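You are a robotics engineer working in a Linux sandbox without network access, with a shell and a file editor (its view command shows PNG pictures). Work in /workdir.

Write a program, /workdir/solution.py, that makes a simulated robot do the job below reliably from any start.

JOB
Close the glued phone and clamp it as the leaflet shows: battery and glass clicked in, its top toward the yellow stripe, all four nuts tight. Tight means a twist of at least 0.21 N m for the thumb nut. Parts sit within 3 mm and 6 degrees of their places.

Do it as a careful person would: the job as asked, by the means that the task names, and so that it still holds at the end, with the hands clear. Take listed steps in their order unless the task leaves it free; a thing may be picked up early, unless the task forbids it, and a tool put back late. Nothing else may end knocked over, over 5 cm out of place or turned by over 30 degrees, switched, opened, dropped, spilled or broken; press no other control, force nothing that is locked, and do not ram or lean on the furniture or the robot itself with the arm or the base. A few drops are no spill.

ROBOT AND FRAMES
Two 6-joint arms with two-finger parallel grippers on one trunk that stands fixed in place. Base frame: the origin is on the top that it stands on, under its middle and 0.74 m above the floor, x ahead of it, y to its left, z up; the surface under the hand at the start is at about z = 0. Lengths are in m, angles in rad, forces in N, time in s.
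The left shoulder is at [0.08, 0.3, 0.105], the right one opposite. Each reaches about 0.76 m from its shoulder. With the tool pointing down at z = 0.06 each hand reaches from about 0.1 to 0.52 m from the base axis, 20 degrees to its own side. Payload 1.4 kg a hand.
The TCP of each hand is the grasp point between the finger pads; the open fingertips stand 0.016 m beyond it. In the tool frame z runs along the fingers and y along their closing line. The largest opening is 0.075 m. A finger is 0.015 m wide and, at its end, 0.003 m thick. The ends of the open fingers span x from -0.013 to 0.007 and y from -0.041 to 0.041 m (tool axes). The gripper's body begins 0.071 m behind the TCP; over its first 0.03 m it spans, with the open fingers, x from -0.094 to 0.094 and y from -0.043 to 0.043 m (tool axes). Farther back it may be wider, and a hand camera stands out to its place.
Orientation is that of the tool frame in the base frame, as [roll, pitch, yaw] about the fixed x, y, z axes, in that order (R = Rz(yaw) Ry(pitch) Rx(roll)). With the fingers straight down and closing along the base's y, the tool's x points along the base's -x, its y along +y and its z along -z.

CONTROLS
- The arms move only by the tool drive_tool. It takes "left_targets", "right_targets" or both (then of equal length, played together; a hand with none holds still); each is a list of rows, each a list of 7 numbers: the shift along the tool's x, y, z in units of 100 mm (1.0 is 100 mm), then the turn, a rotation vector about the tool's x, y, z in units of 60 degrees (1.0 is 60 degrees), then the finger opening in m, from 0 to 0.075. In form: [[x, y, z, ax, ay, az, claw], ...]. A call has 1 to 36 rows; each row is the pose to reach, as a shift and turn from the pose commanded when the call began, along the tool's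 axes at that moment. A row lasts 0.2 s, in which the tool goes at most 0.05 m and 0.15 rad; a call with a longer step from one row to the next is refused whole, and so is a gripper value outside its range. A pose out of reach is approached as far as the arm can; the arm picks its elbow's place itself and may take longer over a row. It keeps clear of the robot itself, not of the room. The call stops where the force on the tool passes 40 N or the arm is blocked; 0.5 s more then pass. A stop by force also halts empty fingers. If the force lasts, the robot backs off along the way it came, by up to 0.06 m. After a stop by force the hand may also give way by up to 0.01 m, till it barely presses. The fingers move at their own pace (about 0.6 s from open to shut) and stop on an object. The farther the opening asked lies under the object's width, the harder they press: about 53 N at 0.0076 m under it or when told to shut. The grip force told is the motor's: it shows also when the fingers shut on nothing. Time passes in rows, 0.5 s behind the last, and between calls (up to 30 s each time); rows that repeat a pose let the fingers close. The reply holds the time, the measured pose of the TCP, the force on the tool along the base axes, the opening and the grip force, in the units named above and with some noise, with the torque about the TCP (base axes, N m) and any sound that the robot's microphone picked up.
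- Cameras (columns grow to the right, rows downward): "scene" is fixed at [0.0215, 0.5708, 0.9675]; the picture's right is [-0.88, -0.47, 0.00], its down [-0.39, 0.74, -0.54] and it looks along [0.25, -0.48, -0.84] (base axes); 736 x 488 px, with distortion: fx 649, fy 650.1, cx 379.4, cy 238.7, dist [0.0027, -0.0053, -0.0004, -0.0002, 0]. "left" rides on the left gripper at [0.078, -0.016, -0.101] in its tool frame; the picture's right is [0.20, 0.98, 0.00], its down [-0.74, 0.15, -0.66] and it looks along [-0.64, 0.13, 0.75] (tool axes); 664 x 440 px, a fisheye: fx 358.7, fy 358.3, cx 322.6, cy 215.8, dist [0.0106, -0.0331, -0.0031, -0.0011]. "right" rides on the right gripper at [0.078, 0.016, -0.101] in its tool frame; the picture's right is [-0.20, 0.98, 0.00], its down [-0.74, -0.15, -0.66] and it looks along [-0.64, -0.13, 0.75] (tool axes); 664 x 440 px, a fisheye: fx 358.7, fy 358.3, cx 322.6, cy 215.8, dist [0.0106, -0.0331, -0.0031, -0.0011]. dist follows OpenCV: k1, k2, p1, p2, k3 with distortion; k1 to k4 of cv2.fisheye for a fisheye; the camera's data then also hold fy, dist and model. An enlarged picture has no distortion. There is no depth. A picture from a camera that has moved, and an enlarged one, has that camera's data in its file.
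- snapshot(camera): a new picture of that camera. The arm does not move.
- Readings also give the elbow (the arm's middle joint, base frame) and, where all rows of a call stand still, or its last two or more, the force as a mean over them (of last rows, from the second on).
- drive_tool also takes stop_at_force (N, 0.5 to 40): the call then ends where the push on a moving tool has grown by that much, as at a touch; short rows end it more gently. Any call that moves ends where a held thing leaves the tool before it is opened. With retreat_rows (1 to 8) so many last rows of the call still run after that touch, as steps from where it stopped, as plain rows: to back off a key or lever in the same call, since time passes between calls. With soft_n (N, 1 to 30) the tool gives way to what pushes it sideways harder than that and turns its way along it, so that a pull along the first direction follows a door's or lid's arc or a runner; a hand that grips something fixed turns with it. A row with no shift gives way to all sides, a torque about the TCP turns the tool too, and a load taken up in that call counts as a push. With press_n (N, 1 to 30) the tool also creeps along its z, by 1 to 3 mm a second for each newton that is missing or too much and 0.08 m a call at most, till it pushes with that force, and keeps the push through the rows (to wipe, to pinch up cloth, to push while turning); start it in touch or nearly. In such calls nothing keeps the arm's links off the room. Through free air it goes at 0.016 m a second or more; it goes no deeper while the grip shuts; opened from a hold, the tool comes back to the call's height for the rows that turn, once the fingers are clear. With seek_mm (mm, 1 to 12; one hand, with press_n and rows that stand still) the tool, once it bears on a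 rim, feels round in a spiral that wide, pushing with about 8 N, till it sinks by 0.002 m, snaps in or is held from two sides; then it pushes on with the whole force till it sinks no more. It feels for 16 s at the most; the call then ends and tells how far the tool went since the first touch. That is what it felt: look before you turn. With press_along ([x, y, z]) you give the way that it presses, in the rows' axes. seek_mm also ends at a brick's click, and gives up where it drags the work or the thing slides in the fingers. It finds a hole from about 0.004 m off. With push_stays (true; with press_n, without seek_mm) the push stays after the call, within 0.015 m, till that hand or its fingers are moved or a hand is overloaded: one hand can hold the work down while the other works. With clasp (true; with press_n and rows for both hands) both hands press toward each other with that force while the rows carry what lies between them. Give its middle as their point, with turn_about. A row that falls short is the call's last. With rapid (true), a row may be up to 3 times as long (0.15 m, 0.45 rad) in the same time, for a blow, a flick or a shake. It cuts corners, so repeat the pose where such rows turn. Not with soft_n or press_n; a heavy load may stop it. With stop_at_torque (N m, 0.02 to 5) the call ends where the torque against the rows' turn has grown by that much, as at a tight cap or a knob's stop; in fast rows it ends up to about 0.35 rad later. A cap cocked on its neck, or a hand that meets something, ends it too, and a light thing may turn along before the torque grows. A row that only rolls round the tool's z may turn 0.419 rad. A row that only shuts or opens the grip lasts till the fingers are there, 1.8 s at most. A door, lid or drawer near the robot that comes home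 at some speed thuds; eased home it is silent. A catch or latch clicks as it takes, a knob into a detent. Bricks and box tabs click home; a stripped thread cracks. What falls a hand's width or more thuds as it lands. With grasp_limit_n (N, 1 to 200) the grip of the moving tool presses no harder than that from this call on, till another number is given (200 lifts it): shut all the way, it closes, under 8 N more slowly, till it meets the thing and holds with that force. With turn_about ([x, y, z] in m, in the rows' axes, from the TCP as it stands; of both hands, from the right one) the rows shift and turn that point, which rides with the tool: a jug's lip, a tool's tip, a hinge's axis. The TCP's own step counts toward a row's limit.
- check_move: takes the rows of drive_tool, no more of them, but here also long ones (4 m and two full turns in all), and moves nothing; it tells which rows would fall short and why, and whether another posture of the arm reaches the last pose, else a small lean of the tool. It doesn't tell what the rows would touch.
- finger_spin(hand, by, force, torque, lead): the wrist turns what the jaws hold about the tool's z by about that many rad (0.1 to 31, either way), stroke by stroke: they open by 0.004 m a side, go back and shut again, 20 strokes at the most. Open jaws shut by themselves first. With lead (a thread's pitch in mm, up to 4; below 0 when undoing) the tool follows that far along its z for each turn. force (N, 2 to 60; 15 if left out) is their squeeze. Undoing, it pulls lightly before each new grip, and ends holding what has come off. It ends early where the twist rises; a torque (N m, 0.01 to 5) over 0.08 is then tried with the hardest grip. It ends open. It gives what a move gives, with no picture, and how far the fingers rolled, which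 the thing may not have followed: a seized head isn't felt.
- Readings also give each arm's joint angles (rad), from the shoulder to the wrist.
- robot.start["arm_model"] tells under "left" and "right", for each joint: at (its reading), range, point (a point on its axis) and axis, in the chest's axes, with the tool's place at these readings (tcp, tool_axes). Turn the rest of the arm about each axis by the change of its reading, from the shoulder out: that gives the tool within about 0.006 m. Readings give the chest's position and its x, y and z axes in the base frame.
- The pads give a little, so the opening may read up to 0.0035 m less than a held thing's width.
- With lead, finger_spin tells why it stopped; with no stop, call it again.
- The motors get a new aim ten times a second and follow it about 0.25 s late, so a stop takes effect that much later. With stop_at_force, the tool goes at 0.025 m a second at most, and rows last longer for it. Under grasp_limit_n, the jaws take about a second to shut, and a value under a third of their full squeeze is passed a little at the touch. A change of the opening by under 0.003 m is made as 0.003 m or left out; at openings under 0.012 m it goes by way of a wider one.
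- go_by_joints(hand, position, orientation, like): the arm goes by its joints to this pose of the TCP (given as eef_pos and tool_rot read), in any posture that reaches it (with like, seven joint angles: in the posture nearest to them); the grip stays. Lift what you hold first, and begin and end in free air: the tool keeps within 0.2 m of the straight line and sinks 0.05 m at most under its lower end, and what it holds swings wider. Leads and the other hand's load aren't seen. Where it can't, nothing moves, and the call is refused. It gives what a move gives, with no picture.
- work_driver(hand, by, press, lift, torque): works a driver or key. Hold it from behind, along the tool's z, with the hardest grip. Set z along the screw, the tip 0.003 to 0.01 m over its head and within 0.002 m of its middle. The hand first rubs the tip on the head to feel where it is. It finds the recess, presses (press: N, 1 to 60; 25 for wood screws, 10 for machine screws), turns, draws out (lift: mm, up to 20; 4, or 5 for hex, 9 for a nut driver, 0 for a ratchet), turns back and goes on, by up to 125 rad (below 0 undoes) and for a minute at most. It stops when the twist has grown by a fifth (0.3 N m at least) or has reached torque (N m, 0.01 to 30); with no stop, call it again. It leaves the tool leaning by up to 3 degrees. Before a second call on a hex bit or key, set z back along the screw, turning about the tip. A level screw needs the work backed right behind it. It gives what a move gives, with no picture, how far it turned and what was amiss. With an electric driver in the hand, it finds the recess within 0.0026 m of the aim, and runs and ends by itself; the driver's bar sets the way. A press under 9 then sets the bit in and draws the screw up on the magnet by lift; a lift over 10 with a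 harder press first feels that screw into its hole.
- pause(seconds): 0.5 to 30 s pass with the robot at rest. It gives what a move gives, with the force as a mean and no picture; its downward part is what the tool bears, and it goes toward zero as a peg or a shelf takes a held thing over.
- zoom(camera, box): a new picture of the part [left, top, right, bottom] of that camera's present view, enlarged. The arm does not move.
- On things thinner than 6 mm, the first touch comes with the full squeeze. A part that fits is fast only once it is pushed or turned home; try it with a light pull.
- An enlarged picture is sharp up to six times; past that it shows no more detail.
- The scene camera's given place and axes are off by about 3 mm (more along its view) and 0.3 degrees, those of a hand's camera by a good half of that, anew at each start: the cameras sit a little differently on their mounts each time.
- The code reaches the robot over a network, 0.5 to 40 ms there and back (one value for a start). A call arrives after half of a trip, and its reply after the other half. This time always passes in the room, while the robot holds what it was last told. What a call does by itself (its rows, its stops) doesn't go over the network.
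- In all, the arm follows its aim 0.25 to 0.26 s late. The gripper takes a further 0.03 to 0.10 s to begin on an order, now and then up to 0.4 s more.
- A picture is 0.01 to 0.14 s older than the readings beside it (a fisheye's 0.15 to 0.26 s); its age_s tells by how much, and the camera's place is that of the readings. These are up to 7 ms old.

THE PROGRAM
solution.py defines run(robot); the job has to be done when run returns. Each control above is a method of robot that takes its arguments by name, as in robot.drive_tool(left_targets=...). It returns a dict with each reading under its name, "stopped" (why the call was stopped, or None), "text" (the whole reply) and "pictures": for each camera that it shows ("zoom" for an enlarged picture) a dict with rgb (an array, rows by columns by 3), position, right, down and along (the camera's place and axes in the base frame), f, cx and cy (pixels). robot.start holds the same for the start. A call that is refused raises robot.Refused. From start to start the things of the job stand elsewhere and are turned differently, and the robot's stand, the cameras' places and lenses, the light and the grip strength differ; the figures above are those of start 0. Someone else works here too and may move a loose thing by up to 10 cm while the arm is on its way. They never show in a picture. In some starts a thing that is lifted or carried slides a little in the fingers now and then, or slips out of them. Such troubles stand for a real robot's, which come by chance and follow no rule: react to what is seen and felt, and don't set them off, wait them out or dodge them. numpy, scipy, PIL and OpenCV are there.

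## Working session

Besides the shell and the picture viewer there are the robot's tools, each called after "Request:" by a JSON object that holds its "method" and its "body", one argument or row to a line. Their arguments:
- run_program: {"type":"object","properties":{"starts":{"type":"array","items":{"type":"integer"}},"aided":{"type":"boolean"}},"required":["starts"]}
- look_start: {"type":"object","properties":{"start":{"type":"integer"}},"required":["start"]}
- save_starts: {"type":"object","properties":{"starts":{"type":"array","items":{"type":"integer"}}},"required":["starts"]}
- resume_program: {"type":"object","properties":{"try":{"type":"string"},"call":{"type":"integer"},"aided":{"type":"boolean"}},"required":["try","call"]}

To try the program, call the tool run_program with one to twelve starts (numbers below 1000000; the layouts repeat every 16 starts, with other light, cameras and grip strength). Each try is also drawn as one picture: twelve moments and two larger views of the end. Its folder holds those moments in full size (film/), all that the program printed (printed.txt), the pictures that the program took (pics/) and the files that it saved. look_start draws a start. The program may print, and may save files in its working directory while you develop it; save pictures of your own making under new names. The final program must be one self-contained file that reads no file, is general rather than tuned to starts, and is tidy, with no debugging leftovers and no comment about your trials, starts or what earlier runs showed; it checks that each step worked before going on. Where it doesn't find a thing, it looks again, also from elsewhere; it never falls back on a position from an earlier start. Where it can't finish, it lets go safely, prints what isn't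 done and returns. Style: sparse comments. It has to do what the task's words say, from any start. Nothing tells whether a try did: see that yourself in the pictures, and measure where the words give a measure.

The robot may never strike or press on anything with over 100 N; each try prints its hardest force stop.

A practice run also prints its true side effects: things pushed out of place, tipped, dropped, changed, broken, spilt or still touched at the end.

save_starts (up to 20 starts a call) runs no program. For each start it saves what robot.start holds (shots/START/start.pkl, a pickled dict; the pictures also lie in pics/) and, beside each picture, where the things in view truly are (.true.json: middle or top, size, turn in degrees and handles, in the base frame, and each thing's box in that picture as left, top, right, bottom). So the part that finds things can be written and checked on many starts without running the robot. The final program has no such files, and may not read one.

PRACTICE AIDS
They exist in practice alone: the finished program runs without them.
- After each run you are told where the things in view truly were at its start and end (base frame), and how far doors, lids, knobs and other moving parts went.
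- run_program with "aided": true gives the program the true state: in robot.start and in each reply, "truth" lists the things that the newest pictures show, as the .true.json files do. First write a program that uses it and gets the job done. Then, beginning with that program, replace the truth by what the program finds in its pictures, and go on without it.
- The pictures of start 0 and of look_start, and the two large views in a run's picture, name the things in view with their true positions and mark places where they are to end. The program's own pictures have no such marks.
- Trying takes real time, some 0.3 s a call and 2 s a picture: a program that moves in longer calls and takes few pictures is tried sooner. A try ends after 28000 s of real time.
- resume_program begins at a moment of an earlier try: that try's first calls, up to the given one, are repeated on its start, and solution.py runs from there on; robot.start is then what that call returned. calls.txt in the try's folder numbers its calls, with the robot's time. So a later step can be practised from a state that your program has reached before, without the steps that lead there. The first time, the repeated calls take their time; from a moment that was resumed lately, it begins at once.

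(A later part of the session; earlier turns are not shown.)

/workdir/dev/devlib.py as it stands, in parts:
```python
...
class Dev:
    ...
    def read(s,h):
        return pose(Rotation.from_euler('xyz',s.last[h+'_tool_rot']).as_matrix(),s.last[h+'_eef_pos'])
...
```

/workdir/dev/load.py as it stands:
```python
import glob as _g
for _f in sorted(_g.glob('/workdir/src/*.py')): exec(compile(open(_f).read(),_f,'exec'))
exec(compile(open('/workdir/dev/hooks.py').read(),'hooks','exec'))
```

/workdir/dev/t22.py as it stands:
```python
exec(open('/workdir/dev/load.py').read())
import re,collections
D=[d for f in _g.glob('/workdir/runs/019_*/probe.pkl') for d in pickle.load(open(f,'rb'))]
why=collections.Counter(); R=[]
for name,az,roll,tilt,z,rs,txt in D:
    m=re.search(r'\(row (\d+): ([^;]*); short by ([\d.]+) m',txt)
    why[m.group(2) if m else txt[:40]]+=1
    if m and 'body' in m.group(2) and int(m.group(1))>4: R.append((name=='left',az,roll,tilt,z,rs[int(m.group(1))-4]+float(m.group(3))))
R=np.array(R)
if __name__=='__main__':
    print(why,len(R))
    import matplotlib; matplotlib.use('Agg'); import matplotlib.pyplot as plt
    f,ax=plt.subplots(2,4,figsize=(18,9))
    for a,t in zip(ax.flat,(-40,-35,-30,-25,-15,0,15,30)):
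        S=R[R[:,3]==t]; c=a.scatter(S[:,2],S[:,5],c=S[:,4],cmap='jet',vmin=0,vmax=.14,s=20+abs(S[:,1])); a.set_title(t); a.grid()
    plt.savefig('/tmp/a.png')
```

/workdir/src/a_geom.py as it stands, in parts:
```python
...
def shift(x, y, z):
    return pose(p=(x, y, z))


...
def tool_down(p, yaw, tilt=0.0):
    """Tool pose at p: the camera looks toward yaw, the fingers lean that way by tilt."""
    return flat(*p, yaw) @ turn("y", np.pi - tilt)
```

```bash
cd /workdir; cat > dev/t23.py <<'E'
__name__='x'
exec(open('/workdir/dev/t22.py').read())
from scipy.optimize import least_squares
for t in (-40,-35,-30,-25,-15,0,15,30):
    S=R[(R[:,3]==t)&(R[:,4]<0.02)]; S=S[np.argsort(abs(S[:,2]))]; print(t,' '.join(f'{abs(s[2]):.0f}:{s[5]*1000:.0f}' for s in S))
for z in (0.03,0.06,0.1,0.14):
    S=R[(R[:,3]==0)&(R[:,4]==z)]; S=S[np.argsort(abs(S[:,2]))]; print('z',z,' '.join(f'{abs(s[2]):.0f}:{s[5]*1000:.0f}' for s in S))
T=np.array([tool_down([r[5],0,r[4]],r[2]*DEG,r[3]*DEG)@shift(0,0,-TIP) for r in R])
def gap(p):
    h=p[0]; S=p[1:].reshape(-1,4); C=np.vstack([S[:,:3],S[:,:3]*[1,-1,1]]); rad=np.r_[S[:,3],S[:,3]]
    X=C@np.swapaxes(T[:,:3,:3],1,2)+T[:,None,:3,3]*1000
    return (np.sqrt(X[...,0]**2+X[...,1]**2+np.maximum(X[...,2]-h,0)**2)-rad).min(1)
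rng=np.random.default_rng(0)
for n in (2,3,4):
    best=None
    for k in range(30):
        p=np.r_[120,np.c_[rng.uniform(-80,50,n),rng.uniform(0,40,n),rng.uniform(-150,0,n),rng.uniform(60,100,n)].ravel()]
        r=least_squares(gap,p,loss='soft_l1',f_scale=2)
        if best is None or r.cost<best.cost: best=r
    print(n,best.x.round(),np.percentile(best.fun,[1,5,25,50,75,95,99]))
o=np.argsort(-best.fun)[:14]; print(np.c_[R[o,:4],R[o,4:]*1000,best.fun[o]].round())
E
python3 dev/t23.py
```

```text
-40 3:84 3:75 25:106 30:63 39:91 40:55 42:103 43:87 46:88 47:95 52:131 57:92 65:64 71:95 80:106 82:180 84:91 87:144 92:169 92:98 94:108 97:138 110:135 112:171
-35 15:75 31:64 36:95 46:99 53:59 54:132 59:71 66:142 68:145 75:122 81:126 81:150 81:155 81:85 83:110 86:95 101:124 101:158 110:160
-30 16:102 22:109 30:101 31:105 35:109 37:110 42:104 46:131 48:62 50:104 52:130 55:138 60:141 75:94 77:90 79:154 80:155 94:172 94:115 106:125 108:181 108:174
-25 4:103 11:109 12:113 15:109 16:114 21:112 30:110 32:89 35:111 38:111 38:115 51:61 53:110 84:115 88:116 93:142 102:162
-15 6:120 15:135 19:99 24:134 27:117 28:85 28:92 33:132 39:127 48:134 62:133 92:128 96:127 96:124 108:175 109:171
0 1:163 2:162 4:165 7:154 9:166 10:145 15:164 16:163 17:131 17:130 18:125 19:123 20:124 21:124 22:164 26:132 31:154 31:133 32:154 34:92 37:91 43:127 49:106 50:118 53:141 53:114 54:114 56:118 59:117 59:159 63:124 64:156 64:121 65:125 68:127 70:126 70:128 74:126 77:130 78:150 79:145 82:132 83:131 84:146 86:159 92:128 93:130 104:138 106:137 108:169 112:143 112:152
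15 2:199 6:201 11:199 11:199 15:198 30:178 36:159 38:122 41:145 41:117 43:144 48:161 53:164 54:131 57:135 61:135 65:135 68:136 77:131 82:134 85:165 89:160 90:132 101:135 105:139
30 7:211 7:211 11:196 12:195 18:232 28:127 36:174 40:130 43:132 43:136 49:172 51:177 51:138 52:165 56:140 66:139 72:154 94:149
z 0.03 4:148 5:146 8:160 8:140 12:159 34:124 39:114 40:97 42:124 42:98 47:117 60:120 64:124 72:129 74:142 74:152 79:131 87:140 97:158 104:137 107:139 108:140
z 0.06 2:127 7:118 9:112 10:136 26:81 36:91 37:115 37:114 51:108 54:110 56:112 64:117 65:118 79:124 79:122 82:122 84:240 93:122 103:126 103:126 107:130 107:128
z 0.1 6:69 9:66 14:71 18:87 29:85 30:86 30:88 31:86 39:94 43:98 55:105 59:108 60:107 65:108 68:108 73:109 81:110 83:109 83:111 89:110 89:112 92:109 97:111 99:112 100:111 104:111 104:111
z 0.14 
2 [ 106.  -25.    0.  -57.  134.  239. -163.  -98.  167.] [-34.77 -25.1   -7.24  -0.19   8.06  29.83  46.65]
3 [ 87. -24.  -0. -44. 132. 175. 567. -15. 448.  88.   5. -84.  86.] [-34.91 -27.62  -6.44   0.07   5.48  19.16  33.87]
4 [ 87. 207. 683.  -8. 568. -23.   0. -44. 132.  86.  -3. -85.  87.  -8.  22. -38.  80.] [-34.77 -27.5   -6.53   0.03   5.55  18.99  33.28]
[[  1. -64. -33. -40.  60. 126.  44.]
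 [  0. -96. -39. -40.  30. 127.  43.]
 [  0.  70.  42. -40.  60. 134.  40.]
 [  0. -84. -15. -35.  30. 116.  36.]
 [  0.  63.  45. -30.  60. 132.  34.]
 [  0. -84. -25. -35.  60. 113.  31.]
 [  1. -60.  18.  30.   4. 232.  31.]
 [  1.  93.  -9. -35.  30. 108.  29.]
 [  1.  48.  45. -35.  60. 118.  29.]
 [  0.  54.  25. -40.   4. 106.  27.]
 [  1.  63.  46. -30.   4. 131.  27.]
 [  0.  70. -12. -35.  30. 106.  27.]
 [  1. -51. -48. -15.  12. 134.  24.]
 [  1.  47.  28. -35.  60. 106.  24.]]
```

```bash
cd /workdir; ls; wc -l src/*.py dev/*.py; cat src/a_geom.py src/b_vision.py
```

```text
dev
pics
runs
shots
solution.py
src
src_v1
start0
   161 src/a_geom.py
   319 src/b_vision.py
   206 src/c_parts.py
   294 src/d_arm.py
   130 src/e_plan.py
    56 src/f_find.py
   162 src/g_bench.py
   228 src/gg_survey.py
   272 src/h_job.py
   253 src/i_fasten.py
    56 dev/devlib.py
     1 dev/dry.py
    25 dev/exp.py
    39 dev/fake.py
   120 dev/hooks.py
    17 dev/layouts.py
     3 dev/load.py
    15 dev/plot.py
    90 dev/pshapes.py
    19 dev/r_glass.py
    27 dev/r_phone.py
    34 dev/refine.py
     5 dev/sheet.py
     4 dev/sheet2.py
    15 dev/t1.py
    24 dev/t10.py
    14 dev/t11.py
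    48 dev/t12.py
    10 dev/t13.py
     3 dev/t14.py
    26 dev/t15.py
    46 dev/t16.py
     6 dev/t17.py
    12 dev/t18.py
    14 dev/t19.py
    14 dev/t2.py
    18 dev/t20.py
    21 dev/t21.py
    16 dev/t22.py
    21 dev/t23.py
    23 dev/t3.py
     9 dev/t4.py
    44 dev/t5.py
     5 dev/t6.py
    24 dev/t7.py
    30 dev/t8.py
    17 dev/t9.py
    24 dev/vis.py
  3020 total
from collections import namedtuple
from functools import lru_cache

import cv2
import numpy as np
from scipy.spatial import ConvexHull
from scipy.spatial.transform import Rotation

MM = 0.001
DEG = np.pi / 180
UP = np.array([0.0, 0.0, 1.0])
UNITS = np.array([MM] * 3 + [DEG] * 3)


# ---------------------------------------------------------------- geometry

def pose(R=None, p=None):
    T = np.eye(4)
    if R is not None:
        T[:3, :3] = R
    if p is not None:
        T[:3, 3] = p
    return T


def shift(x, y, z):
    return pose(p=(x, y, z))


def turn(axis, a):
    i, j = ((1, 2), (2, 0), (0, 1))["xyz".index(axis)]
    T = np.eye(4)
    T[i, i] = T[j, j] = np.cos(a)
    T[j, i] = np.sin(a)
    T[i, j] = -T[j, i]
    return T


def flat(x, y, z, yaw):
    return shift(x, y, z) @ turn("z", yaw)


def inv(T):
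    return pose(T[:3, :3].T, -T[:3, :3].T @ T[:3, 3])


def apply(T, pts):
    return np.asarray(pts, float) @ T[:3, :3].T + T[:3, 3]


def rotmat(v):
    return cv2.Rodrigues(np.array(v, float))[0]


def rotvec(R):
    return Rotation.from_matrix(R[:3, :3]).as_rotvec()


def step(v):
    return pose(rotmat(v[3:]), v[:3])


def unstep(T):
    return np.r_[T[:3, 3], rotvec(T)]


def wrap(a, period=2 * np.pi):
    return (a + period / 2) % period - period / 2


def unit(v):
    return v / (np.linalg.norm(v, axis=-1, keepdims=True) + 1e-12)


def norm(v):
    return float(np.linalg.norm(v))


def yaw_of(T):
    return float(np.arctan2(T[1, 0] - T[0, 1], T[0, 0] + T[1, 1]))


def tilt_of(T):
    return float(np.arccos(np.clip(T[2, 2], -1, 1)))


def raised(T, dz):
    return shift(0, 0, dz) @ T


def easing(rows):
    """Shares of a way that takes so many rows at full speed, with a gentle start and end."""
    n = int(rows) + 3
    speed = np.minimum(np.minimum(np.arange(1, n + 1), np.arange(n, 0, -1)) / 3, 1)
    return np.cumsum(speed) / speed.sum()


def blend(A, B, s):
    return pose(A[:3, :3] @ rotmat(s * rotvec(inv(A) @ B)), (1 - s) * A[:3, 3] + s * B[:3, 3])


# ---------------------------------------------------------------- arm kinematics

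ROOT = {"left": np.array([0.06, 0.3, 0.1051]), "right": np.array([0.06, -0.3, 0.1051])}
SHOULDER, UPPER, FORE, FORE_BEND, WRIST = 0.02, 0.264, 0.2522, 0.2402, 0.0741
TOOL = shift(0.044, 0, 0.1662)
Q_LOW = np.array([-2.5, -1.53, 0.56, -1.535, -1.53, -2.059])
Q_HIGH = np.array([2.5, 2.05, 3.05, 1.535, 1.53, 2.059])


def links(side, q):
    """Frames at the six joints, then the tool."""
    a = shift(*ROOT[side]) @ turn("z", q[0])
    b = a @ shift(SHOULDER, 0, 0) @ turn("y", q[1])
    c = b @ shift(0, 0, UPPER) @ turn("y", q[2] - FORE_BEND)
    d = c @ shift(0, 0, FORE) @ turn("y", q[3] + FORE_BEND)
    e = d @ shift(0, 0, WRIST) @ turn("x", q[4])
    f = e @ turn("z", q[5])
    return a, b, c, d, e, f, f @ TOOL


def forward(side, q):
    return links(side, q)[-1]


def inverse(side, T):
    """Joint angles of the elbow-up posture for one or many poses; NaN beyond the arm's length."""
    W = T @ inv(TOOL)
    x, y, z = np.moveaxis(W[..., :3, 3] - ROOT[side], -1, 0)
    az = np.arctan2(y, x)
    cos, sin = np.cos(az)[..., None], np.sin(az)[..., None]
    out, across = cos * W[..., 0, :3] + sin * W[..., 1, :3], cos * W[..., 1, :3] - sin * W[..., 0, :3]
    pitch = np.arctan2(out[..., 2], W[..., 2, 2]) % (2 * np.pi)
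    side_lean = -np.arcsin(np.clip(across[..., 2], -1, 1))
    roll = np.arctan2(across[..., 0], across[..., 1])
    r = np.hypot(x, y) - SHOULDER - WRIST * np.sin(pitch)
    h = z - WRIST * np.cos(pitch)
    c = (r * r + h * h - UPPER ** 2 - FORE ** 2) / (2 * UPPER * FORE)
    bend = np.arccos(np.where(np.abs(c) < 0.995, c, np.nan))
    lift = np.arctan2(r, h) - np.arctan2(FORE * np.sin(bend), UPPER + FORE * c)
    elbow = bend + FORE_BEND
    return np.stack([az, lift, elbow, pitch - lift - elbow, side_lean, roll], -1)


def leeway(q):
    """Smallest distance of a joint from its limits, in rad."""
    return np.nan_to_num(np.minimum(q - Q_LOW, Q_HIGH - q).min(-1), nan=-1.0)


def jacobian(side, q, point):
    """Motion (shift, turn; base axes) per joint motion of a point given in the tool's frame."""
    frames = links(side, q)
    tip = apply(frames[-1], point)
    axes = np.array([F[:3, k] for F, k in zip(frames, (2, 1, 1, 1, 0, 2))])
    arms = tip - np.array([F[:3, 3] for F in frames[:6]])
    return np.vstack([np.cross(axes, arms).T, axes.T])


def tool_down(p, yaw, tilt=0.0):
    """Tool pose at p: the camera looks toward yaw, the fingers lean that way by tilt."""
    return flat(*p, yaw) @ turn("y", np.pi - tilt)


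# ---------------------------------------------------------------- pictures

class Picture:
    def __init__(self, data):
        self.rgb = data["rgb"]
        self.focal = np.array([data["f"], data.get("fy", data["f"])], float)
        self.centre = np.array([data["cx"], data["cy"]], float)
        self.fisheye = data.get("model") == "fisheye"
        self.dist = np.array(data.get("dist", np.zeros(5)), float)
        u, _, vt = np.linalg.svd(np.array([data["right"], data["down"], data["along"]]).T)
        self.pose = pose(u @ vt, data["position"])
        self.size = np.array(self.rgb.shape[1::-1])
        self.blurs = {}

    def warp(self, r):
        k = self.dist
        if not self.fisheye:
            return r * (1 + k[0] * r ** 2 + k[1] * r ** 4)
        t = np.arctan(r)
        return t * (1 + t * t * (k[0] + t * t * (k[1] + t * t * (k[2] + t * t * k[3]))))

    def project(self, X):
        """Pixels of points given in the camera's frame."""
        X = np.asarray(X, float)
        xy = X[..., :2] / np.maximum(X[..., 2:], 0.3 * np.linalg.norm(X, axis=-1, keepdims=True))
        r = np.linalg.norm(xy, axis=-1, keepdims=True) + 1e-12
        return xy / r * self.warp(r) * self.focal + self.centre

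    def rays(self, uv):
        xy = (np.asarray(uv, float) - self.centre) / self.focal
        d = np.linalg.norm(xy, axis=-1, keepdims=True) + 1e-12
        if self.fisheye or self.dist.any():
            table = np.tan(np.linspace(0, 1.25, 600))
            xy = xy / d * np.interp(d, self.warp(table), table)
        return unit(np.concatenate([xy, np.ones_like(d)], -1))

    def shows(self, X, margin=2.0):
        uv = self.project(X)
        ahead = X[..., 2] > 0.52 * np.linalg.norm(X, axis=-1)
        return ahead & (uv > margin).all(-1) & (uv < self.size - 1 - margin).all(-1)

    def blurred(self, sigma):
        if sigma not in self.blurs:
            self.blurs[sigma] = cv2.GaussianBlur(self.rgb.astype(np.float32), (0, 0), sigma)
        return self.blurs[sigma]


# ---------------------------------------------------------------- shapes

# A cue weighs the change of log colour across an edge; it is positive toward the part.
BRIGHT = np.array([1, 1, 1]) / 3
WHITE = np.array([0.0, 0.2, 0.8])
GREEN = np.array([-0.7, 1.0, -0.3])
BLUE = np.array([-1.0, 0.0, 1.0])
YELLOW = np.array([0.5, 0.5, -1.0])
COPPER = np.array([1.0, -0.5, -0.5])
DARK = np.array([-1.0, 0.0, 0.0])
ANY = np.zeros(3)


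def rect(x0, x1, y0, y1):
    return np.array([[x0, y0], [x1, y0], [x1, y1], [x0, y1]], float)


def ring(x, y, r, n=16):
    a = (np.arange(n) + 0.5) * 2 * np.pi / n
    return np.c_[x + r * np.cos(a), y + r * np.sin(a)]


def rounded(hx, hy, r, n=3):
    a = np.linspace(0, np.pi / 2, n + 1)
    return np.vstack([np.c_[sx * (hx - r) + r * np.cos(a + k * np.pi / 2), sy * (hy - r) + r * np.sin(a + k * np.pi / 2)]
                      for k, (sx, sy) in enumerate([(1, 1), (-1, 1), (-1, -1), (1, -1)])])


class Shape:
    """Edges to look for and convex solids that hide them; built in mm, kept in m."""

    def __init__(self, spacing=2.0, graze=0.08):
        self.spacing, self.graze = spacing, graze
        self.edges = np.zeros((0, 8, 3))
        self.rods = []
        self.solids, self.hulls = [], []
        self.points = np.zeros((0, 3))

    def edge(self, a, b, n1, n2, outer, crease):
        """Edge a-b with face 1 on its left; a cue of None leaves that case out."""
        a, b = np.array(a, float), np.array(b, float)
        d, length = unit(b - a), norm(b - a)
        count = max(1, int(length / self.spacing + 0.37))
        rows = np.zeros((count, 8, 3))
        rows[:, 0] = (a + np.outer((np.arange(count) + 0.5) / count, b - a)) * MM
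        cues = [np.full(3, np.nan) if c is None else c for c in (outer, crease)]
        rows[:, 1:] = [d, n1, n2, np.cross(n1, d), np.cross(d, n2), *cues]
        self.edges = np.concatenate([self.edges, rows])

    def solid(self, points):
        points = np.array(points, float) * MM
        planes = ConvexHull(points).equations
        self.solids.append(planes[np.unique(planes.round(6), axis=0, return_index=True)[1]])
        self.hulls.append(points)
        self.points = np.vstack([self.points, points])

    def block(self, poly, z0, z1):
        self.solid([[x, y, z] for x, y in poly for z in (z0, z1)])

    def rim(self, poly, z, outer, crease, up=1):
        for a, b in zip(poly, np.roll(poly, -1, 0)):
            side = unit(np.array([b[1] - a[1], a[0] - b[0], 0]))
            self.edge([*a, z], [*b, z], *((UP, side) if up > 0 else (side, -UP)), outer, crease)

    def corners(self, poly, z0, z1, outer):
        sides = unit(np.c_[(np.roll(poly, -1, 0) - poly)[:, ::-1] * [1, -1], np.zeros(len(poly))])
        for i, p in enumerate(poly):
            self.edge([*p, z0], [*p, z1], sides[i - 1], sides[i], outer, None)

    def prism(self, poly, z0, z1, outer, crease=BRIGHT):
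        self.block(poly, z0, z1)
        self.rim(poly, z1, outer, crease)
        self.rim(poly, z0, outer, None, up=-1)
        self.corners(poly, z0, z1, outer)

    def decal(self, poly, z, cue):
        for a, b in zip(poly, np.roll(poly, -1, 0)):
            self.edge([*a, z], [*b, z], UP, UP, None, cue)

    def hole(self, x, y, r, z, cue=-BRIGHT):
        self.decal(ring(x, y, r), z, cue)

    def rod(self, x, y, r, z0, z1, cue):
        count = max(1, int((z1 - z0) / self.spacing + 0.37))
        for z in z0 + (np.arange(count) + 0.5) / count * (z1 - z0):
            self.rods.append([x * MM, y * MM, z * MM, r * MM, *cue])

    def facing(self, eye):
        """Edge points turned to the eye: place, tangent, way into the part, cue."""
        P, D, n1, n2, f1, f2, outer, crease = self.edges.transpose(1, 0, 2)
        view = unit(eye - P)
        one, two = (n1 * view).sum(1), (n2 * view).sum(1)
        cue = np.where(((one > 0) & (two > 0))[:, None], crease, outer)
        keep = (np.maximum(one, two) > self.graze) & ~np.isnan(cue[:, 0])
        keep &= (np.minimum(one, two) <= 0) | (np.minimum(one, two) > self.graze)
        found = [np.stack([P, D, np.where((one > 0)[:, None], f1, f2), cue], 1)[keep]]
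        if self.rods:
            rods = np.array(self.rods)
            to = (eye - rods[:, :3]) * [1, 1, 0]
            c = np.minimum(rods[:, 3:4] / np.linalg.norm(to, axis=1, keepdims=True), 1)
            for sign in (1, -1):
                out = unit(to) * c + sign * np.cross(UP, unit(to)) * np.sqrt(1 - c * c)
                found.append(np.stack([rods[:, :3] + out * rods[:, 3:4], np.tile(UP, (len(rods), 1)), -out,
                                       rods[:, 4:]], 1)[c[:, 0] < 0.5])
        return np.concatenate(found)

    def hides(self, eye, P, grow):
        """Which of the points lie behind a solid."""
        hidden = np.zeros(len(P), bool)
        for planes in self.solids:
            room = grow - planes[:, 3] - planes[:, :3] @ eye
            rate = (P - eye) @ planes[:, :3].T
            t = room / np.where(np.abs(rate) < 1e-12, 1e-12, rate)
            first = np.where(rate < -1e-12, t, 0).max(1)
            last = np.where(rate > -1e-12, t, 1).min(1)
            hidden |= first < np.minimum(last, 1)
        return hidden


# ---------------------------------------------------------------- fitting shapes to pictures

def loose(*sigma):
    """A spread from shifts in mm and turns in degrees."""
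    return np.diag(UNITS * sigma)[:, np.array(sigma) > 0]


class Body:
    """A shape on its parent or the camera, free to leave its nominal pose by spread @ z with z about 1."""

    def __init__(self, shape, nominal, parent=None, spread=None, seen=True, margin=1.5 * MM):
        self.shape, self.nominal, self.parent, self.seen, self.margin = shape, nominal, parent, seen, margin
        self.spread = np.zeros((6, 0)) if spread is None else spread
        self.z = np.zeros(self.spread.shape[1])
        self.cov = np.eye(len(self.z))
        self.count = self.matched = self.shown = 0

    @property
    def delta(self):
        return self.spread @ self.z

    @property
    def local(self):
        return self.nominal @ step(self.delta)

    @property
    def pose(self):
        return self.local if self.parent is None else self.parent.pose @ self.local

    @property
    def chain(self):
        return [self] + ([] if self.parent is None else self.parent.chain)

    @property
    def support(self):
        return self.matched / max(self.count, 1)


class Edges:
    """The edge points of some bodies that a picture should show."""

    def __init__(self, picture, bodies):
        self.picture = picture
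        poses = [b.pose for b in bodies]
        rows, owner, facing = [np.zeros((0, 4, 3))], [np.zeros(0, int)], np.ones(len(bodies))
        for i, (b, T) in enumerate(zip(bodies, poses)):
            if b.shape is not None and b.seen:
                e = b.shape.facing(inv(T)[:3, 3])
                facing[i] = max(len(e), 1)
                e[:, :3] = e[:, :3] @ T[:3, :3].T
                e[:, 0] += T[:3, 3]
                rows.append(e[picture.shows(e[:, 0], 4)])
                owner.append(np.full(len(rows[-1]), i))
        rows, owner = np.concatenate(rows), np.concatenate(owner)
        roots = np.array([id(b.chain[-1]) for b in bodies])
        for b, T, root in zip(bodies, poses, roots):
            if b.shape is not None and b.shape.solids and len(rows):
                back, kin = inv(T), roots[owner] == root
                P, hidden = apply(back, rows[:, 0]), np.zeros(len(rows), bool)
                for group, grow in ((kin, -0.25 * MM), (~kin, b.margin)):
                    if group.any():
                        hidden[group] = b.shape.hides(back[:3, 3], P[group], grow)
                rows, owner = rows[~hidden], owner[~hidden]
        self.shown = np.bincount(owner, minlength=len(bodies)) / facing
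        X, eps = rows[:, 0], 1e-5
        uv = picture.project(X)
        slopes = np.stack([(picture.project(X + eps * a) - uv) / eps for a in np.eye(3)], -1)
        along = np.einsum("nij,nj->ni", slopes, rows[:, 1])
        normal = unit(along)[:, ::-1] * [1, -1]
        normal *= np.where((np.einsum("nij,nj->ni", slopes, rows[:, 2]) * normal).sum(1) < 0, -1, 1)[:, None]
        gain = np.einsum("ni,nij->nj", normal, slopes)
        self.X, self.uv, self.normal, self.gain, self.cue, self.owner = X, uv, normal, gain, rows[:, 3], owner
        self.weight = np.clip(np.linalg.norm(along, axis=1) / np.linalg.norm(gain, axis=1), 0.05, 1)
        self.pixel = max(1.0, float(np.sqrt(picture.focal[0] / 450)))

    def jacobian(self, bodies, columns):
        """Pixel shift along each normal per sigma of each freedom."""
        J = np.zeros((len(self.X), sum(len(c) for c in columns)))
        for b, cols in zip(bodies, columns):
            if len(cols):
                moved = np.array([any(a is b for a in other.chain) for other in bodies])[self.owner]
                T = b.pose
                axes = T[:3, :3] @ rotmat(b.delta[3:]).T
                g = self.gain[moved]
                J[np.ix_(moved, cols)] = np.c_[g @ axes, np.cross(self.X[moved] - T[:3, 3], g) @ axes] @ b.spread
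        return J

    def search(self, radius, keep=3):
        """The likeliest colour steps along each normal: offsets in pixels, and weights."""
        pace = float(max(0.7, 2.0 ** np.round(np.log2(radius / 14))))
        n = int(radius / pace) + 4
        t = np.arange(-n, n + 1) * pace
        side = self.normal[:, ::-1] * [1, -1]
        image, line = self.picture.blurred(max(0.7, 0.8 * pace)), 0
        for s in (-1.5, 0, 1.5):
            at = (self.uv + s * self.pixel * side)[:, None] + t[None, :, None] * self.normal[:, None]
            line = line + cv2.remap(image, at.astype(np.float32), None, cv2.INTER_LINEAR,
                                    borderMode=cv2.BORDER_REPLICATE) / 3
        slope = np.linalg.norm(line[:, 2:] - line[:, :-2], axis=2)[:, 1:-1]
        logs = np.log(line + 8)
        change = np.einsum("nlc,nc->nl", logs[:, 4:] - logs[:, :-4], self.cue.astype(np.float32))
        fits = np.where(self.cue.any(1)[:, None], np.clip(change / 0.12, 0, 1), 0.7)[:, 1:-1]
        before, mid, after = slope[:, :-2], slope[:, 1:-1], slope[:, 2:]
        score = ((mid > before) & (mid >= after) & (mid > 3)) * fits * mid / (mid + 14)
        best = np.argsort(-score, axis=1)[:, :keep]
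        fine = 0.5 * (before - after) / np.minimum(before - 2 * mid + after, -1e-3)
        offsets = t[3:-3][best] + pace * np.clip(np.take_along_axis(fine, best, 1), -0.5, 0.5)
        return offsets, np.take_along_axis(score, best, 1)


def fit(pictures, bodies, reach=(8, 3, 1.2)):
    """Moves the bodies onto the edges in pictures from one camera place; reach (mm) narrows pass by pass."""
    sizes = np.cumsum([0] + [len(b.z) for b in bodies])
    columns = [np.arange(a, b) for a, b in zip(sizes, sizes[1:])]
    z, H, seen = np.concatenate([b.z for b in bodies]), np.eye(sizes[-1]), []
    for far in reach:
        seen = [e for e in (Edges(p, bodies) for p in pictures) if len(e.X)]
        if not seen:
            break
        J, offsets, scores, wide, fine = [], [], [], [], []
        for e in seen:
            J.append(e.jacobian(bodies, columns))
            radius = max(far * MM * float(np.median(np.linalg.norm(e.gain, axis=1))), 3 * e.pixel)
            e.offsets, e.scores = e.search(radius)
            offsets.append(e.offsets)
            scores.append(e.scores)
            fine.append(np.full(len(e.X), 0.6 * e.pixel))
            wide.append(np.clip(1.5 * np.linalg.norm(J[-1], axis=1), fine[-1], radius / 2))
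        J, offsets, scores, wide, fine = map(np.concatenate, (J, offsets, scores, wide, fine))
        weight = np.concatenate([e.weight for e in seen])
        dz = np.zeros(len(z))
        for narrow in (1, 1, 0.7, 0.7, 0.5, 0.5, 0.35, 0.35, 0.25, 0.25):
            spread = np.maximum(wide * narrow, fine)
            miss = offsets - (J @ dz)[:, None]
            belief = scores * np.exp(-0.5 * (miss / spread[:, None]) ** 2)
            total = belief.sum(1) + 1e-9
            w = weight * total / (total + 0.15) / (2.5 * spread) ** 2
            H = np.eye(len(z)) + J.T @ (J * w[:, None])
            dz = np.linalg.solve(H, J.T @ (w * (belief * offsets).sum(1) / total) - z)
        z = z + dz
        for b, cols in zip(bodies, columns):
            b.z = z[cols]
    cov = np.linalg.inv(H)
    if seen:
        hit = ((np.abs(offsets - (J @ dz)[:, None]) < 2.2 * fine[:, None]) & (scores > 0.15)).any(1)
        owner = np.concatenate([e.owner for e in seen])
    for i, (b, cols) in enumerate(zip(bodies, columns)):
        b.cov = cov[np.ix_(cols, cols)]
        b.count = float(weight[owner == i].sum()) if seen else 0
        b.matched = float(weight[hit & (owner == i)].sum()) if seen else 0
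        b.shown = max((e.shown[i] for e in seen), default=0)
```

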